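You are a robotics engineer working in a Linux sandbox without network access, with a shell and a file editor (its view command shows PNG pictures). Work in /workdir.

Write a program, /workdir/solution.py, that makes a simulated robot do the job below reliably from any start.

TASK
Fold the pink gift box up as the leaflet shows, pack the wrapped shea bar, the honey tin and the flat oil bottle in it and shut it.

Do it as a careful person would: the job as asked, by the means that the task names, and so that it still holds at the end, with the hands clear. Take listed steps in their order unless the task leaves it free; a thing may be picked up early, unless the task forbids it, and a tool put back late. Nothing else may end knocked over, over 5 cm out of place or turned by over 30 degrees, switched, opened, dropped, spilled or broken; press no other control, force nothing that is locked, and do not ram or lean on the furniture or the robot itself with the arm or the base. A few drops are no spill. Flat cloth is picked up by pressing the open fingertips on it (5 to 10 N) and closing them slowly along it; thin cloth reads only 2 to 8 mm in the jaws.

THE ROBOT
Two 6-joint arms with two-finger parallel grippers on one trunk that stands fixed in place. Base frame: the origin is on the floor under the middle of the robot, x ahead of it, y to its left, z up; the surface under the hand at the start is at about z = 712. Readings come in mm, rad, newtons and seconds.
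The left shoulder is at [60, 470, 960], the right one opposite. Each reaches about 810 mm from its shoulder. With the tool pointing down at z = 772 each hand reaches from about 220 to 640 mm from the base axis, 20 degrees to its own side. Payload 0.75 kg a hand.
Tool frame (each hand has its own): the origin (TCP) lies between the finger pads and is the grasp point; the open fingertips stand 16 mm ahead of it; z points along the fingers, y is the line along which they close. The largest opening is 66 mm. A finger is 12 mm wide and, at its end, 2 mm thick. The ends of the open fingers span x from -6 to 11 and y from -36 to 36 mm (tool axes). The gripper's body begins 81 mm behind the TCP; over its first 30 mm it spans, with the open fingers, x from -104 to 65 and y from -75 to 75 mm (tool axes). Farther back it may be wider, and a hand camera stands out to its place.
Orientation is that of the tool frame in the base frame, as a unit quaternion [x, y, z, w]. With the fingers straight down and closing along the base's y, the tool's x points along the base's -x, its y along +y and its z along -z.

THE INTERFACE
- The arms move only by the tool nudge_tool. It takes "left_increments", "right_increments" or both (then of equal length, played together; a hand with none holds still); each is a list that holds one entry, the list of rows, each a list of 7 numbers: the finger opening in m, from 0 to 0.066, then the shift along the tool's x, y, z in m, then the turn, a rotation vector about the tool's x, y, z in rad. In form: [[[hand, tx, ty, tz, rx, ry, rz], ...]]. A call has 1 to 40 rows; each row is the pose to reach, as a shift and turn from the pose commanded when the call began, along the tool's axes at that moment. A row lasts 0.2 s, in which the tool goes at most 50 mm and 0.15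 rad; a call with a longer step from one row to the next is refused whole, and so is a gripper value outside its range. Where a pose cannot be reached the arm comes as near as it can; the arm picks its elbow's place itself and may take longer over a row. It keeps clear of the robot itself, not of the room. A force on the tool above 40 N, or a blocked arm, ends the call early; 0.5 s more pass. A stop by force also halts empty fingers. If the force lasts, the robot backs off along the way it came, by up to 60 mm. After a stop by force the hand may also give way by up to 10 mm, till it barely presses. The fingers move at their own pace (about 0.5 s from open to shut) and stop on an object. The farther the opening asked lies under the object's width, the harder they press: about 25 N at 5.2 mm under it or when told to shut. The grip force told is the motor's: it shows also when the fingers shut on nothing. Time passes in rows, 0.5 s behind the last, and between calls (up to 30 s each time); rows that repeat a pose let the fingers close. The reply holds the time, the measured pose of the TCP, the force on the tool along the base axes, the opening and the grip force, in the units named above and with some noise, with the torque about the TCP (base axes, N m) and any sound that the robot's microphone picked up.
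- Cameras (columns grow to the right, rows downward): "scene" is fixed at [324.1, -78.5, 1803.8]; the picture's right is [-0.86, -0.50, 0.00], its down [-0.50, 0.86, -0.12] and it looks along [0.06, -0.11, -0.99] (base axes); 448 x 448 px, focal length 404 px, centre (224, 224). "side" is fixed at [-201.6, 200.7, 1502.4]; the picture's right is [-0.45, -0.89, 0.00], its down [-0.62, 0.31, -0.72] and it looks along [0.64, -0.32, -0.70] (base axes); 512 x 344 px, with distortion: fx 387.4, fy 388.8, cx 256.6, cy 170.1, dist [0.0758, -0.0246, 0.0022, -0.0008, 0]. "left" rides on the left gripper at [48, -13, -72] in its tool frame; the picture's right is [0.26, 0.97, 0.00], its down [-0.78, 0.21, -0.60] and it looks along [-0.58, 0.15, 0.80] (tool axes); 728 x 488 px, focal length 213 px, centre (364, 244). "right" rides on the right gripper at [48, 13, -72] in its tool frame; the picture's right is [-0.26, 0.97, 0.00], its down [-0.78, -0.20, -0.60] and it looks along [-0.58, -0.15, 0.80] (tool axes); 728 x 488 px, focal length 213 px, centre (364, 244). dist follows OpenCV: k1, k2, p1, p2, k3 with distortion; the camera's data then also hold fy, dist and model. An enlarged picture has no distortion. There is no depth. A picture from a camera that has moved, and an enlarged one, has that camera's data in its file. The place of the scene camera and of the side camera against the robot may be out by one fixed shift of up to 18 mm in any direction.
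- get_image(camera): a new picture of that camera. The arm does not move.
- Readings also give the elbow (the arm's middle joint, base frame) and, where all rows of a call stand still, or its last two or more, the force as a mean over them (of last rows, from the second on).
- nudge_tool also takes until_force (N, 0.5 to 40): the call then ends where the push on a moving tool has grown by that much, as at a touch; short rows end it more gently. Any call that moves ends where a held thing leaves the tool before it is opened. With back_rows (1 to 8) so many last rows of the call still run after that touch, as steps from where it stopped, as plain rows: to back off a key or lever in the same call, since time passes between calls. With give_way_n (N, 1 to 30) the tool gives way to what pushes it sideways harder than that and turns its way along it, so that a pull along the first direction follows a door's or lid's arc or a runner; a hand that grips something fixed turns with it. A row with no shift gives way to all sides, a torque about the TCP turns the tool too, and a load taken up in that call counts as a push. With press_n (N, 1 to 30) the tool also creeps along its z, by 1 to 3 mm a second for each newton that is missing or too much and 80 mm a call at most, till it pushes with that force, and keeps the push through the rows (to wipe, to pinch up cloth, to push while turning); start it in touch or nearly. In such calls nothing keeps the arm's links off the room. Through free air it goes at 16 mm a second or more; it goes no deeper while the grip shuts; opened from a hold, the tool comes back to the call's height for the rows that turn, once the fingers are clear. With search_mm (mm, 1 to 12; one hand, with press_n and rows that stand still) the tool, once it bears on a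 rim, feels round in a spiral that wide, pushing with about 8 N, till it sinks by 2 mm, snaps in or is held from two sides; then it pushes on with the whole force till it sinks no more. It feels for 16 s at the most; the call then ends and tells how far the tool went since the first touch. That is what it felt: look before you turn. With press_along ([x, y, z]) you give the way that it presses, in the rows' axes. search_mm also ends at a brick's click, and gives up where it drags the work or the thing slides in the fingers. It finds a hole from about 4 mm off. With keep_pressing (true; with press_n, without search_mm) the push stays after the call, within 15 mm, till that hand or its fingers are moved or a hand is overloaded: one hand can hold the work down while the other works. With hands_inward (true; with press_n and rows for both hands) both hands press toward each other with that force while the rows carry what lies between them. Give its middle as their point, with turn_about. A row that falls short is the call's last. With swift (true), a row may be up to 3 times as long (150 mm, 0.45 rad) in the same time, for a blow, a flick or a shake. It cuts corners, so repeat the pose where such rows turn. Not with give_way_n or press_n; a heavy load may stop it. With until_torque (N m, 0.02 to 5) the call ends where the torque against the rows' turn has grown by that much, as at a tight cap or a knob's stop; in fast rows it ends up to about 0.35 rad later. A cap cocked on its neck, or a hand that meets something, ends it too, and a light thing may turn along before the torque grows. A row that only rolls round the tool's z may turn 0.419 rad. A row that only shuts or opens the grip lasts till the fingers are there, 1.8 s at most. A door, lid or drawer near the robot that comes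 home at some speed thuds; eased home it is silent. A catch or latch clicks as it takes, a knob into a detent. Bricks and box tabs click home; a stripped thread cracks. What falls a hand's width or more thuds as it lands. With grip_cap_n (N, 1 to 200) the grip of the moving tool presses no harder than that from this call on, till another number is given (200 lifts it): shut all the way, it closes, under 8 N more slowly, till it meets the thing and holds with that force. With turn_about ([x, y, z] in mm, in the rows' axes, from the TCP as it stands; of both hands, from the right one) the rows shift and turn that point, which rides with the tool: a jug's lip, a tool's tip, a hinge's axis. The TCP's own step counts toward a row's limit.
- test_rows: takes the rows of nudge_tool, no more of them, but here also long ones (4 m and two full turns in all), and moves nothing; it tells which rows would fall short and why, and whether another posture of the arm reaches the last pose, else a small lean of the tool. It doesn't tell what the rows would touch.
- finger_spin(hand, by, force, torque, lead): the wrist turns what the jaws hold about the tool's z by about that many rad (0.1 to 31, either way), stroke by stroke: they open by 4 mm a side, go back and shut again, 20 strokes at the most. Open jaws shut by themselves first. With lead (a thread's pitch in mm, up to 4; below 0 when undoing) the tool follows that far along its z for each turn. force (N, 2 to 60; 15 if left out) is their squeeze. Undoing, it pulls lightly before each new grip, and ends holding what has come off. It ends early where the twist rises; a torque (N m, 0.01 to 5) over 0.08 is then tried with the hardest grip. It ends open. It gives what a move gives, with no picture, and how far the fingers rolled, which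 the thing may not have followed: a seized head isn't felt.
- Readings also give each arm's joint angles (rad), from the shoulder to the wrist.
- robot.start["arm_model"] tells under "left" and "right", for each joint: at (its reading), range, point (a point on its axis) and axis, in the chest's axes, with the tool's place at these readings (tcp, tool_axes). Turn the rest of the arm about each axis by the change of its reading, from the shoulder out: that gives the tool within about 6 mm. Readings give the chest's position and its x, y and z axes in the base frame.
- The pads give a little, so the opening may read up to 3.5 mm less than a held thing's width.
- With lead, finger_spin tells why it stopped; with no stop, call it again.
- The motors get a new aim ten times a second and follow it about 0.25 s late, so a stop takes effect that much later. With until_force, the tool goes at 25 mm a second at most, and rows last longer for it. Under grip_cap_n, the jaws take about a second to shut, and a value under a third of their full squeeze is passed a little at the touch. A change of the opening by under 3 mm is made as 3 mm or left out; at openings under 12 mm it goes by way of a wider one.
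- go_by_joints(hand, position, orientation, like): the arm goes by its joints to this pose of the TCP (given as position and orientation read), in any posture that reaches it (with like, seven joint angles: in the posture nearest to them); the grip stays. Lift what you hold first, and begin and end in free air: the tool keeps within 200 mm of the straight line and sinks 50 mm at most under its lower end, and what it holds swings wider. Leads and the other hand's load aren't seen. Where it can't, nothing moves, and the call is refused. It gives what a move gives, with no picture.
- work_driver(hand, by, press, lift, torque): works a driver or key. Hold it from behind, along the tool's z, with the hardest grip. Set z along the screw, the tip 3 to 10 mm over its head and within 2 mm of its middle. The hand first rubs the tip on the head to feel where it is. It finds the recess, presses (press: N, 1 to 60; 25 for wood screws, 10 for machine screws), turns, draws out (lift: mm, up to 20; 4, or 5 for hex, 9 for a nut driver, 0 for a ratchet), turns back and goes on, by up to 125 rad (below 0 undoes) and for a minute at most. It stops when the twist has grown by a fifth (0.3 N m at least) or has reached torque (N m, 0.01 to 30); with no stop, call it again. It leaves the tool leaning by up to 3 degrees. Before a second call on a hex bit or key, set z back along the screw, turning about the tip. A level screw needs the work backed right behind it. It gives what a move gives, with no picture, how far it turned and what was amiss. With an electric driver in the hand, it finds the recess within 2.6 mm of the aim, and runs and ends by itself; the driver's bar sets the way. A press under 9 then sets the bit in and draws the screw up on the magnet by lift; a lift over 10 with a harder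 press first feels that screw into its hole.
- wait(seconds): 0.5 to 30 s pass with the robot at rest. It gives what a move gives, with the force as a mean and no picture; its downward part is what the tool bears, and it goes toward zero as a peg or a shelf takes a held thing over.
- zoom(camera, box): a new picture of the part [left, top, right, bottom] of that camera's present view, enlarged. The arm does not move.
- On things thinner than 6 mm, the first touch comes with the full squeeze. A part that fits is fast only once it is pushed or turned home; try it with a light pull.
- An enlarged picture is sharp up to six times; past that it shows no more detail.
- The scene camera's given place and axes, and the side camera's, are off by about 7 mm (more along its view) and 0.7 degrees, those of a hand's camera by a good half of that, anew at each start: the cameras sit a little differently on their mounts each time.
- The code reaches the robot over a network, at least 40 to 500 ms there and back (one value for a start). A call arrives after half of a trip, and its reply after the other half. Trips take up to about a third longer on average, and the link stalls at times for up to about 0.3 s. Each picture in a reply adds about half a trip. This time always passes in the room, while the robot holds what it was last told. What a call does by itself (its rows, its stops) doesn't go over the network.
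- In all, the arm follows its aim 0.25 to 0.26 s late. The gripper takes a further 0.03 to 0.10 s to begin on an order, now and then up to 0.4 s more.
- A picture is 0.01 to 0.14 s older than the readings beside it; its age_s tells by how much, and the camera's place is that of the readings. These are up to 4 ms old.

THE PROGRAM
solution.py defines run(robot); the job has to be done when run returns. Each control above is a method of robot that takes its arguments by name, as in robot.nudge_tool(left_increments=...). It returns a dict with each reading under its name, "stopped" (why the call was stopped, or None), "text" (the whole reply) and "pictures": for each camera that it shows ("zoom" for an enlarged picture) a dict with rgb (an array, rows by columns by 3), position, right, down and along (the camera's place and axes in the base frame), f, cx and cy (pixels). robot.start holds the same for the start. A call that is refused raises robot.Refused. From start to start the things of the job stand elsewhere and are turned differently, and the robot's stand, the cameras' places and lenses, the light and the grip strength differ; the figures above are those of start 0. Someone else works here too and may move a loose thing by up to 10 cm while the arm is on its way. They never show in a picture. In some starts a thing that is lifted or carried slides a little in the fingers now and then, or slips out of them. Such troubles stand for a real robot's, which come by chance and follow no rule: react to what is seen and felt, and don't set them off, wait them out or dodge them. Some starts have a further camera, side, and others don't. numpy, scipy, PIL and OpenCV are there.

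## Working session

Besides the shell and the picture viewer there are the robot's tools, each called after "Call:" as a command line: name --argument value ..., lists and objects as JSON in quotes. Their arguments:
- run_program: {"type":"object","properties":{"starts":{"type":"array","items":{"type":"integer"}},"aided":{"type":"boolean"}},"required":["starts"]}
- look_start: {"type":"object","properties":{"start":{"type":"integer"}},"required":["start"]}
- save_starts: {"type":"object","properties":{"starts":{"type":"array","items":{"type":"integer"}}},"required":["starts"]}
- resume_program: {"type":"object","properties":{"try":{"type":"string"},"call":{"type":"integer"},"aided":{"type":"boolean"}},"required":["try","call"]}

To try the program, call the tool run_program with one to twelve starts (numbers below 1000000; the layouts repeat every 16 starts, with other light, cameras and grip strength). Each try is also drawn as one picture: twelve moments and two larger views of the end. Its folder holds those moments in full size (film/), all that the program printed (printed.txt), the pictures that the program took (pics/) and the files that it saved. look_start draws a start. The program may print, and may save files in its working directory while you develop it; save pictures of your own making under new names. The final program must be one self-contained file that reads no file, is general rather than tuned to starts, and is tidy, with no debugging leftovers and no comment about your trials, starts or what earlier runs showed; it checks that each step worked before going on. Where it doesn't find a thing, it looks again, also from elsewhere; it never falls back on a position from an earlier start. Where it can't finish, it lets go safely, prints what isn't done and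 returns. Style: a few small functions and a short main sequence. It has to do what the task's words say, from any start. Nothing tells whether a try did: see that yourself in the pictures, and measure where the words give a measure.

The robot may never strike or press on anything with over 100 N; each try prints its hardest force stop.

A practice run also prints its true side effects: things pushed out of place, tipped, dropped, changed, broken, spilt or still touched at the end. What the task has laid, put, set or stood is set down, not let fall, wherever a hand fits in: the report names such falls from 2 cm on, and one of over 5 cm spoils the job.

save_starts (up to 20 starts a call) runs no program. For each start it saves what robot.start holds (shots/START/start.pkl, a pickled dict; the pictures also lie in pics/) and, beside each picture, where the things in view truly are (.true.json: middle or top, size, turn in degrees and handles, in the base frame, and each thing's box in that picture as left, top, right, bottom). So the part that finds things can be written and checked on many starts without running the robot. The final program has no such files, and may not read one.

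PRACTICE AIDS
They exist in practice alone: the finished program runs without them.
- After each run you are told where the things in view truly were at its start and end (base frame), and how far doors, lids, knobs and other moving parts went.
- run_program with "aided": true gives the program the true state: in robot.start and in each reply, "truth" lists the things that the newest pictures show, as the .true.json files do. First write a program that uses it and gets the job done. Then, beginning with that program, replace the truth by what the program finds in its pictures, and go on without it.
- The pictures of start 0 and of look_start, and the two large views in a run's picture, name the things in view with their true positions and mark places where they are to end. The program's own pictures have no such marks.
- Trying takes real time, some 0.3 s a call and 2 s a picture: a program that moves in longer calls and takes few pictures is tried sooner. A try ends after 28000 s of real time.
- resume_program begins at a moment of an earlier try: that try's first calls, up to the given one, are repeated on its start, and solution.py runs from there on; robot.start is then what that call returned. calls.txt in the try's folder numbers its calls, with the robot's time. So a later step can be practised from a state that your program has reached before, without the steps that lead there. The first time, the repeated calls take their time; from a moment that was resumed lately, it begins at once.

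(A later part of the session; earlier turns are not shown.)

```bash
cd /workdir; cat runs/057_start15/log.txt | cut -c1-200; echo; grep -n "stroke" runs/057_start15/log2.txt | head -30 | cut -c1-220
```

```text
===== 0 calibrate call 0 0s real 0s (432 -93 713 y178 t0)
===== 1 clear_the_way call 33 112s real 38s (432 -93 713 y178 t0)
33 112s find_items   tin [274.8 118. ] y-8 s0.75 true [274 125 722] y-2 t0 bottle [470.  124.8] y164 s0.79 true [470 131 721] y162 t0 bar [586.8 112.8] y116 s0.80 true [586 116 722] y-154 t0
34 130s take left tin  tin [271.5 128.8] y-8 s0.75 true [274 126 722] y-3 t0 w49.5
39 150s set_down left tin  tin [271.5 128.8] y-8 s0.75 true [542 179 722] y176 t0 w57.7
48 154s find_items   tin [544.8 170. ] y-8 s0.75 true [542 179 722] y176 t0 bottle [473.2 120. ] y164 s0.76 true [470 131 721] y162 t0 bar [589.2 107.2] y116 s0.85 true [586 116 722] y-154 t0
50 174s take left bottle  bottle [466.5 131.2] y162 s0.70 true [472 130 721] y162 t0 w35.5
56 196s set_down left bottle  bottle [466.5 131.2] y162 s0.70 true [581 237 721] y-83 t0 w43.3
66 200s find_items   tin [547.2 166.8] y-8 s0.77 true [542 179 722] y176 t0 bottle [586. 224.] y278 s0.70 true [581 237 721] y-83 t0 bar [592.  104.8] y116 s0.85 true [586 116 722] y-154 t0
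===== 2 fetch_blank call 68 200s real 75s (432 -93 713 y178 t0)
68 206s look right RS LS (429 -91 y178) err [-2.6  1.3] 0.1 RS=43/0 LS=0/0
70 215s look right RS (429 -90 y178) err [-2.2  2.7] 0.3 RS=-0/0
72 234s stroke right RS 0 
81 239s look right RS (430 -89 y178) err [-2.2  3.1] 0.2 RS=20/17
83 stroke right RS 20 1 RAISED Stopped('stopped in row 7 (right hand): the force on the tool passed its limit at 40 N (the readings are from after the  (443 -92 714 y177 t0) RS=54
Trouble bringing the blank within reach: stopped in row 7 (right hand): the force on the tool passed its limit at 40 N (the readings are from after the stop); the commanded pose is now the measured on
97 275s look right RS LS (444 -87 y177) err [-2.7  3.4] 0.3 RS=76/32 LS=-1/0
99 285s look right RS (444 -88 y177) err [-2.5  2.3] 0.4 RS=50/32
101 306s crease right RS 50 
108 311s look right RS (446 -88 y177) err [-2.9  1.9] 0.4 RS=9/12
110 331s stroke right RS 9 
119 337s look right RS (447 -87 y177) err [-3.3  2.6] 0.4 RS=23/23
121 365s stroke right RS 23 1 
132 370s look right RS (459 -88 y177) err [-3.1  3. ] 0.8 RS=51/64
134 390s crease right RS 51 
141 396s look right RS (481 -90 y175) err [-4.3  2.8] 1.0 RS=50/80
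143 416s crease right RS 50 
150 423s look right RS (498 -89 y174) err [-5.3  2.9] 0.5 RS=49/82
152 444s crease right RS 49 
159 449s look right RS (516 -90 y174) err [-6.7  3.8] 0.5 RS=72/83
161 453s look right (516 -89 y174) err [-6.8  4.3] 0.4 RS=70/83
163 476s pinch_and_lead right  66 56 
   fit 171 False 9/429 in 0.62 ar 0.46 s 2
169 481s look right (386 -100 y180) err [-5.4  2. ] 0.9 RS=70/83
===== 3 fold_sides call 171 481s real 192s (392 -103 714 y179 t0) RS=83 RW=1
172 497s look left (386 -99 y180) err [-5.4  3.3] 0.7
176 513s hold left -150 
181 517s look right RS (387 -101 y180) err [-6.   1.7] 0.9 RS=89/83
183 522s look right LS (388 -100 y180) err [-4.8  2.6] 0.9 RS=89/83 LS=-2/0
185 544s stroke right LS 0 
194 548s look right LS (387 -101 y180) err [-5.6  1. ] 0.9 LS=-1/1
196 570s stroke right LS 0 
205 573s look right LS (384 -101 y179) err [-5.1  1.3] 1.1 LS=14/18
207 595s stroke right LS 14 
216 599s look right LS (381 -101 y178) err [-4.6  0.9] 0.9 LS=31/29
218 625s stroke right LS 31 1 
229 628s look right LS (381 -101 y178) err [-4.5  0.5] 0.9 LS=65/64
231 646s crease right LS 65 
238 649s look right LS (379 -101 y177) err [-4.5  0.5] 0.4 LS=80/79
===== end call 245 671s real 297s (384 -103 714 y177 t0) LS=79 RS=83 RW=1

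77:73 R 222s travel/stroke [106.9   3.6  15.9] e [-0.8  3.6 -1.5] F [-1  0  0] w 65.9 0N 
78:74 R 223s touch/stroke [107.2   3.7   8.4] e [-0.5  3.7 -1.2] F [-2 -2  1] w 65.9 0N 
79:75 R 225s touch/stroke [106.9   3.1   3.8] e [-0.8  3.1  1.2] F [-2 -3 11] w 65.9 0N 
80:76 R 226s stroke/fold_flap [100.9  -0.9   4.1] e [ 0.2 -0.9  0.3] F [-2 -4  2] w 65.9 0N (432 -93 714 y178 t0)
81:77 R 227s stroke/fold_flap [100.6  -0.6   2.5] e [-0.2 -0.6 -0.5] F [-3 -2 24] w 65.5 0N (432 -93 713 y178 t0)
82:78 R 230s stroke/fold_flap [94.3 -1.  19.1] e [-1.1 -1.  -0.9] F [-6 -7 27] w 60.5 8N RS=43
83:79 R 231s stroke/fold_flap [98.1 -0.  21.6] e [-0.3 -0.  -0.1] F [ 2  4 -2] w 65.9 0N (433 -93 713 y178 t0) RS=17
84:80 R 232s withdraw/stroke [99.1  0.9 22.9] e [0.8 0.9 1.3] F [ 1  0 -2] w 65.9 0N 
85:81 R 234s withdraw/stroke [83.2  0.1 48.2] e [-1.2  0.1  2.3] F [ 1  1 -1] w 65.9 0N 
86:72 234s stroke right RS 0 
90:84 R 246s travel/stroke [103.    1.6  33.9] e [-1.8  1.6 -0. ] F [0 1 1] w 65.9 0N 
91:85 R 248s touch/stroke [104.    2.9   8.3] e [-0.8  2.9 -1.3] F [-1 -4  0] w 65.9 0N 
92:86 R 249s touch/stroke [103.4   1.8   4. ] e [-1.4  1.8  1.3] F [-3 -4  8] w 65.9 0N 
93:87 R 251s stroke/fold_flap [97.2 -1.5  4.2] e [-0.6 -1.5  0.3] F [-3 -4  2] w 65.9 0N (433 -93 714 y178 t0)
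94:88 R 252s stroke/fold_flap [96.8 -1.4  2.7] e [-1.1 -1.4 -0.5] F [-2  0 22] w 65.5 0N (434 -93 713 y177 t0)
95:89 R 254s stroke/fold_flap [88.3 -1.5 18.1] e [-2.4 -1.5 -1. ] F [-4 -5 26] w 56.2 7N RS=63
96:90 R 257s stroke/fold_flap [87.9 -3.6 18.4] e [0. 0. 0.] F [2 2 0] w 51.5 0N (443 -92 714 y177 t0) RS=54
97:83 stroke right RS 20 1 RAISED Stopped('stopped in row 7 (right hand): the force on the tool passed its limit at 40 N (the readings are from after the  (443 -92 714 y177 t0) RS=54
121:111 R 318s travel/stroke [108.3   0.8  25.6] e [1.2 0.8 0.5] F [0 1 0] w 65.9 0N 
122:112 R 320s touch/stroke [108.4   1.    9.6] e [1.4 1.  0. ] F [-2 -3  2] w 65.9 0N 
123:113 R 322s touch/stroke [108.    1.1   4. ] e [0.9 1.1 1.4] F [-2 -2  7] w 65.9 0N 
124:114 R 323s stroke/fold_flap [99.4  0.9  5.4] e [-0.7  0.9  1.3] F [-2 -3  1] w 65.9 0N (450 -90 714 y177 t0)
125:115 R 324s stroke/fold_flap [99.8  1.7  2.5] e [-0.4  1.7 -0.8] F [ 0  0 22] w 65.5 0N (450 -90 713 y177 t0)
126:116 R 327s stroke/fold_flap [91.8  1.5 18.5] e [-2.3  1.5 -1.4] F [-8 -9 28] w 56.9 8N (449 -90 713 y177 t0) RS=58
127:117 R 328s stroke/fold_flap [96.2  1.3 21.2] e [-1.6  1.3 -0.7] F [ 5  3 -1] w 65.5 0N (451 -90 713 y177 t0) RS=23
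128:118 R 330s withdraw/stroke [98.2  1.  23.3] e [0.5 1.  1.3] F [ 2  2 -2] w 65.5 0N 
129:119 R 331s withdraw/stroke [82.1 -0.4 49.3] e [-1.7 -0.4  3.1] F [ 0  0 -2] w 65.5 0N 
130:110 331s stroke right RS 9 
134:122 R 344s travel/stroke [103.3   1.2  35. ] e [-0.7  1.2 -1. ] F [-1  0  2] w 65.9 0N 
135:123 R 345s touch/stroke [104.1   1.5   9.4] e [ 0.1  1.5 -0.2] F [-1 -1  2] w 65.9 0N 
```

```bash
cd /workdir; cat runs/058_start11/log2.txt | cut -c1-200 | head -70; sed -n '/^def run/,$p' runs/058_start11/solution.py | head -50; cat dev/off2.py; cat dev/fake.py; cat /tmp/t.py
```

```text
110 R 260s p2/travel [106.4  -2.3  17.8] e [-1.3 -2.3  0.4] F [-2  0  1] w 66.0 0N 
111 R 260s p2/touch [105.9  -2.1   9.1] e [-1.8 -2.1 -0.5] F [-3 -2  1] w 66.0 0N 
113 R 262s p2/touch [107.4  -0.7   5. ] e [-0.3 -0.7  2.4] F [-2 -2  8] w 65.8 0N 
115 R 263s p2/stroke [100.3   0.4   6.5] e [-0.4  0.4  1.5] F [ 4  2 -2] w 66.0 0N (336 -210 714 y-33 t0)
117 R 264s p2/stroke [100.   -1.1   3.4] e [-0.8 -1.1 -0.9] F [ 3  0 29] w 65.8 0N (336 -210 713 y-33 t0)
119 R 271s p2/stroke [88.3 -0.6 17.6] e [-7.1 -0.6 -3.6] F [-2  1 25] w 49.3 0N 
121 R 273s p2/stroke [97.8  1.3 23.6] e [-0.6  1.3  0.6] F [0 0 0] w 65.8 0N (336 -209 713 y-33 t0)
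123 R 274s p2/withdraw [98.2  1.2 24. ] e [-0.2  1.2  1.1] F [ 0  0 -2] w 65.8 0N 
124 R 275s p2/withdraw [85.2  1.  47.9] e [0.8 1.  0.7] F [ 2  2 -2] w 65.8 0N 
109 275s stroke right RS 0 0 
-330 760 ["230 the arm would meet the robot's bod", "245 the arm would meet the robot's bod", "200 the arm would meet the robot's bod"]
-330 820 ["185 the arm would meet the robot's bod", "215 the arm would meet the robot's bod", "185 the arm would meet the robot's bod"]
-330 860 ["125 the arm would meet the robot's bod", "80 the arm would meet the robot's bod", "125 the arm would meet the robot's bod"]
-330 900 ["65 the arm would meet the robot's bod", '65 joint 6 at its end (1 is at the sh', "50 the arm would meet the robot's bod"]
-330 960 ['every row is in reach', '65 joint 6 at its end (1 is at the sh', 'every row is in reach']
-330 1020 ['every row is in reach', '65 joint 6 at its end (1 is at the sh', 'every row is in reach']
-250 760 ["230 the arm would meet the robot's bod", "245 the arm would meet the robot's bod", "200 the arm would meet the robot's bod"]
-250 820 ["185 the arm would meet the robot's bod", "215 the arm would meet the robot's bod", "185 the arm would meet the robot's bod"]
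-250 860 ['every row is in reach', '65 joint 6 at its end (1 is at the sh', 'every row is in reach']
-250 900 ['every row is in reach', '65 joint 6 at its end (1 is at the sh', 'every row is in reach']
-250 960 ['every row is in reach', '65 joint 6 at its end (1 is at the sh', 'every row is in reach']
-250 1020 ['every row is in reach', '65 joint 6 at its end (1 is at the sh', 'every row is in reach']
-150 760 ["230 the arm would meet the robot's bod", "245 the arm would meet the robot's bod", "200 the arm would meet the robot's bod"]
-150 820 ["185 the arm would meet the robot's bod", "215 the arm would meet the robot's bod", "185 the arm would meet the robot's bod"]
-150 860 ['every row is in reach', '65 joint 6 at its end (1 is at the sh', 'every row is in reach']
-150 900 ['every row is in reach', '65 joint 6 at its end (1 is at the sh', 'every row is in reach']
-150 960 ['every row is in reach', '65 joint 6 at its end (1 is at the sh', 'every row is in reach']
-150 1020 ['every row is in reach', '65 joint 6 at its end (1 is at the sh', 'every row is in reach']
0 760 ["230 the arm would meet the robot's bod", "245 the arm would meet the robot's bod", "200 the arm would meet the robot's bod"]
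0 820 ["185 the arm would meet the robot's bod", "215 the arm would meet the robot's bod", "185 the arm would meet the robot's bod"]
0 860 ['every row is in reach', '80 joint 6 at its end (1 is at the sh', 'every row is in reach']
0 900 ['every row is in reach', '80 joint 6 at its end (1 is at the sh', 'every row is in reach']
0 960 ['every row is in reach', '80 joint 6 at its end (1 is at the sh', 'every row is in reach']
0 1020 ['every row is in reach', '80 joint 6 at its end (1 is at the sh', 'every row is in reach']
every row is in reach
[array([-1.,  0.,  0.]), array([0., 1., 0.]), array([1., 0., 0.])]
def run(robot):
    rig = Rig(robot)
    for done, (step, what) in enumerate(STEPS):
        if not attempt(rig, step, what):
            print("Not done: " + ", ".join(what for _, what in STEPS[done:]))
            return
    rig.park(*rig.arms)
    print("The box is folded, packed and shut.")

# ---------------------------------------------------------------- development harness
import builtins,pickle,re,sys,time,traceback
np.set_printoptions(precision=1, suppress=True, linewidth=220)
_LOG=open('log.txt','w'); _LOG2=open('log2.txt','w')
def log2(*a,**k): builtins.print(*a,**k,file=_LOG2,flush=True)
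def print(*a,**k): builtins.print(*a,**k,file=_LOG,flush=True); log2(*a,**k)
SHORT={('side',-1):('left side','LS'),('side',1):('right side','RS'),('ear',-1,-1):('left front ear','LFE'),('ear',1,-1):('right front ear','RFE'),('ear',-1,1):('left back ear','LBE'),('ear',1,1):('right back ear','RBE'),'front':('front wall','FW'),'top':('wall top','WT'),'inner':('inner wall','IW'),'back':('back wall','BW'),'lid':('lid','LID'),'flap':('lid flap','FLAP'),('wing',-1):('left lid wing','LW'),('wing',1):('right lid wing','RW')}
D=dict(n=0,clock=0,seen={},last={},step=0); _T0=time.time()
def tang(k):
    t=D['seen'].get('pink gift box '+SHORT[k][0]); return t and t['now']
def tr(full=True):
    b=D['seen'].get('pink gift box'); cur={}
    if b: cur['box']='(%d %d %d y%d t%d)'%(*b['centre'],b['yaw'],b['tilt'])
    cur.update({k:'%s=%d'%(v[1],round(tang(k))) for k,v in SHORT.items() if tang(k) is not None})
    for k in('honey tin','flat oil bottle','wrapped shea bar'):
        t=D['seen'].get(k)
        if t and not full: cur[k]='%s(%d %d %d y%d t%d)'%(k.split()[-1],*t['centre'],t.get('yaw',0),t.get('tilt',0))
    last=D['last']
    if not full: D['last']=cur
    return ' '.join(v for k,v in cur.items() if (full and not v.endswith('=0')) or (not full and last.get(k)!=v))
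def save(g):
    d=dict(D=D,state=g.tracker.state,cov=g.tracker.cov,arms=[a.__dict__ for a in g.arms],items=[(i.place,i.yaw) for i in g.items],
           rest={k:v for k,v in g.__dict__.items() if isinstance(v,(int,float,bool,tuple)) and k!='arms'})
    with open('states.pkl','ab') as f: pickle.dump(d,f)
_call=Rig.call
def call(g,tool,**k):
    try: r=_call(g,tool,**k)
    except g.robot.Refused as e: D['n']+=1; print('   REFUSED',tool,e); raise
    D['n']+=1; D['clock']=r.get('clock',D['clock']); D['seen'].update({x['name']:x for x in r.get('truth') or []})
    m=[l for l in r['text'].split('\n') if not re.match('clock|left_|right_|chest |(left|right) joints allow|[0-9.]+ times|taken|stopped in|stops so far|$',l)]
    if m and tool not in('zoom','get_image'): print('   TEXT',D['n'],[l[:150] for l in m])
    return r
Rig.call=call
_play=Rig.play
def play(g,paths,**o):
    try: _play(g,paths,**o)
    finally:
        for a in paths:
            p,R=a.pose(); b=g.box; f=sys._getframe(1); names=[]
            while len(names)<2: 
                if f.f_code.co_name not in('move','wrapped'): names.append(f.f_code.co_name)
import sys,os,pickle,glob
exec(''.join(open(f).read() for f in sorted(glob.glob('/workdir/src/*.py'))))
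np.set_printoptions(precision=1, suppress=True, linewidth=220)
def overlay(T,v,scale=1):
    im=v.rgb.copy(); px,n,J,sc=T.outline(v); m,f=v.edges(px,n,3)
    im=cv2.resize(im,None,fx=scale,fy=scale)
    for p,ok in zip(px,f): cv2.circle(im,tuple((p*scale).astype(int).tolist()),1,(0,255,0) if ok else (0,0,255),-1)
    return im
exec(open('/workdir/dev/off2.py').read())
sys.path.insert(0,'/workdir/dev')
from lay import things
import time
class Bot:
    def __init__(s,n): s.start=pickle.load(open(f'/workdir/shots/{n}/start.pkl','rb'))
class Fake(Rig):
    def __init__(s,n=15):
        Rig.__init__(s,Bot(n)); s.reset()
        for a in s.arms: a.sure=True
    def reset(s): s.worst={}; s.gap=999
    def call(s,*a,**k): pass
    def play(s,paths,**o):
        for arm,path in paths.items():
            for pose in path:
                tip,R,_=pose
                q,miss=arm.solve(tip,R,arm.aim_q)
                body=tip+(BODY-TIP)@R.T
                r={'lo':(q-arm.range[:,0]).min(),'hi':(arm.range[:,1]-q).min(),'miss':1-miss,'trunk':off_trunk(tip,R)/100}
                k=min(r,key=r.get)
                if r[k]<s.worst.get(arm.name,(9,))[0]: s.worst[arm.name]=(float(round(r[k],2)),k,int(np.argmin(np.minimum(q-arm.range[:,0],arm.range[:,1]-q))),np.round(tip).tolist(),sys._getframe(1).f_code.co_name)
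                arm.commands([pose]); s.gap=min(s.gap,gap([pose],[s.other(arm).aim]))
            arm.aim=path[-1]; arm.q=arm.aim_q; arm.read=arm.chain(arm.q)[:2]; arm.width=arm.aim[2]
    def guarded(s,arm,path,rows=3): s.play({arm:path})
    def put(s,x,y,yaw,angles={}):
        s.tracker.state[42:45]=x,y,yaw
        for k,v in angles.items(): s.tracker.assume(k,v)
    def rep(s,name): print('%-16s gap %4.0f'%(name,s.gap),s.worst); s.reset()
def look(rig,arm,*loose):
    box=rig.box; faces=dict(zip(box.frames(),box.faces()[::2]))
    pose=next(outlooks(rig,arm,np.vstack([faces[n] for n in loose or ['base']]),box.rims()[::8]))
    rig.travel(arm,*pose); return rig.box
exec(open('/workdir/dev/fake.py').read())
g=Fake(); L,R=g.arms; W=385,-105,180; g.put(*W); g.park(L,R); g.rep('park')
t=time.time()
if len(sys.argv)<4:
  look(g,L); hold(g,L,-150); g.rep('hold')
  for side in SIDES:
    for a in (0,26): g.put(*W,{side:a}); b=look(g,R,side); stroke(g,R,side,a,a>19); g.rep(f'stroke{side[1]} {a}')
    g.put(*W,{side:62}); b=look(g,R,side); crease(g,R,side,62); g.rep('crease'); g.put(*W,{side:85})
  sys.exit()
W=[float(a) for a in sys.argv[1:4]]; WORKPLACE=Box(*W); g.put(*W,dict.fromkeys(SIDES,85))
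fold_ears(g); g.rep('ears')
try:
    for a in (0,16): g.put(*W,{'inner':a}); b=look(g,L,'inner'); stroke(g,L,'inner',a,False); g.rep('inner')
    g.put(*W,{'inner':26}); g.park(L); g.withdraw(R); look(g,R); hold(g,R,35,least=35,grip=12); g.rep('hold')
    roll_front_in(g,g.box); g.rep('roll'); press_tabs_home(g,g.box); g.rep('tabs'); g.park(R); g.withdraw(L,30)
    g.put(*W,{'inner':90,'top':90,'front':90}); look(g,L); hold(g,L,0); g.rep('hold')
    for n in (('wing',1),('wing',-1),'flap'):
        for a in (0,21): g.put(*W,{n:a}); b=look(g,R,n); stroke(g,R,n,a,a>19)
        g.put(*W,{n:62}); b=look(g,R,n); crease(g,R,n,62); g.rep(str(n)); g.put(*W,{n:90})
    lift_lid(g); g.rep('lift'); raise_back(g); g.rep('raise'); shut_lid(g); g.rep('shut')
finally: print(time.time()-t)
```

```bash
cd /workdir; ls runs/058_start11/pics | head -20; python3 dev/mont.py 3 1500 $(ls runs/058_start11/pics/*right*.png | tail -6); cat dev/mont.py; cat runs/057_start11/log.txt | cut -c1-160 | head -40
```

```text
136_right.json
136_right.png
139_right.json
139_right.png
141_right.json
141_right.png
143_right.json
143_right.png
145_right.json
145_right.png
148_right.json
148_right.png
150_right.json
150_right.png
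import sys,glob
from PIL import Image, ImageDraw
# usage: mont.py cols width files...
cols=int(sys.argv[1]); w=int(sys.argv[2]); fs=sys.argv[3:]
ims=[Image.open(f).convert('RGB') for f in fs]
ims=[i.resize((w,int(i.height*w/i.width)),Image.LANCZOS) for i in ims]
rows=[ims[i:i+cols] for i in range(0,len(ims),cols)]
W=Image.new('RGB',(w*cols,sum(max(i.height for i in r) for r in rows))); y=0;k=0
for r in rows:
    for j,i in enumerate(r):
        ImageDraw.Draw(i).text((3,3),fs[k].split('/')[-1][:-4],fill=(255,255,0)); k+=1
        W.paste(i,(j*w,y))
    y+=max(i.height for i in r)
W.save('/tmp/m.png')
===== 0 calibrate call 0 0s real 0s (337 -211 713 y-33 t0)
===== 1 clear_the_way call 33 96s real 34s (337 -211 713 y-33 t0)
33 96s find_items   tin [359.2 107.2] y-8 s0.85 true [364 112 722] y56 t0 bottle [498.8  60. ] y46 s0.71 true [506  66 721] y43 t0 bar [245.2  18. ] y84 s0.85 t
34 112s take left tin  tin [360.5 112.5] y-8 s0.83 true [366 110 722] y56 t0 w49.7
39 129s set_down left tin  tin [360.5 112.5] y-8 s0.83 true [503 181 722] y-166 t0 w57.6
48 133s find_items   tin [497.2 172.8] y-8 s0.83 true [503 181 722] y-166 t0 bottle [496.8  58. ] y46 s0.71 true [506  66 721] y43 t0 bar [243.2  16. ] y84 s0.8
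50 146s take left bottle  bottle [497.5  68.8] y46 s0.66 true [507  64 721] y44 t0 w35.4
55 157s set_down left bottle  bottle [497.5  68.8] y46 s0.66 true [552 101 721] y51 t0 w43.3
64 163s find_items   tin [496.  171.2] y-8 s0.82 true [503 181 722] y-166 t0 bottle [540.8  90.5] y54 s0.66 true [552 101 721] y51 t0 bar [242.   14.8] y84 s0.8
66 178s take left bar  bar [246.8  22. ] y84 s0.62 true [250  22 722] y174 t0 w39.4
71 190s set_down left bar  bar [246.8  22. ] y84 s0.62 true [507 259 722] y-116 t0 w47.3
80 198s find_items   tin [495.2 170. ] y-8 s0.83 true [503 181 722] y-166 t0 bottle [539.2  90. ] y54 s0.66 true [552 101 721] y51 t0 bar [498. 248.] y154 s0.86
===== 2 fetch_blank call 82 198s real 80s (337 -211 713 y-33 t0)
82 204s look right RS LS (334 -212 y327) err [-2.5 -1.4] 0.2 RS=-5/0 LS=43/0
84 210s look right LS (333 -213 y328) err [-3.8 -2.1] 0.6 LS=5/0
86 stroke right LS 5  RAISED Stopped("stopped in row 12 (right hand): the arm was blocked (arm near the robot's body); the commanded pose is now the  (337 -211 
Trouble bringing the blank within reach: stopped in row 12 (right hand): the arm was blocked (arm near the robot's body); the commanded pose is now the measured
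94 232s look right RS LS (332 -213 y327) err [-4.9 -2.2] 0.2 RS=28/0 LS=-0/0
96 235s look right RS (332 -213 y327) err [-4.2 -2.1] 0.2 RS=2/0
98 253s stroke right RS 2 
107 256s look right RS (332 -212 y327) err [-4.7 -1.9] 0.2 RS=0/0
109 274s stroke right RS 0 
118 276s look right RS (331 -211 y327) err [-4.4 -2.4] -0.1 RS=-0/0
120 294s stroke right RS 0 
129 298s look right RS (331 -211 y327) err [-4.9 -2.6] 0.5 RS=-1/0
131 316s stroke right RS 0 
140 320s look right RS (331 -212 y326) err [-4.8 -3.3] 0.4 RS=-1/0
142 338s stroke right RS 0 
151 342s look right RS (331 -212 y326) err [-4.9 -3.3] 0.1 RS=-1/0
153 361s stroke right RS 0 
162 364s look right RS (331 -209 y326) err [-4.7 -1.9] 0.7 RS=-1/0
164 383s stroke right RS 0 
173 387s look right RS (330 -210 y326) err [-4.4 -3.2] 0.6 RS=-2/0
175 406s stroke right RS 0 
184 409s look right RS (330 -209 y325) err [-3.7 -2. ] -0.2 RS=-0/0
186 428s stroke right RS 0 
Trouble bringing the blank within reach: a flap does not stay up
205 455s look right RS LS (329 -208 y325) err [-4.5 -2.2] -0.4 RS=-1/0 LS=1/0
208 458s look right LS (328 -208 y325) err [-5.6 -2.2] -0.4 LS=-2/0
210 474s stroke right LS 0 
```

View /tmp/m.png

```text
read_image /tmp/m.png failed: ret.returncode=1, ret.stderr=b'convert: the picture is 4500x2010 pixels; each side may be at most 4096\n'
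```

```bash
cd /workdir; python3 dev/mont.py 3 560 $(ls runs/058_start11/pics/*right*.png | tail -6)
```

```text
(no output)
```

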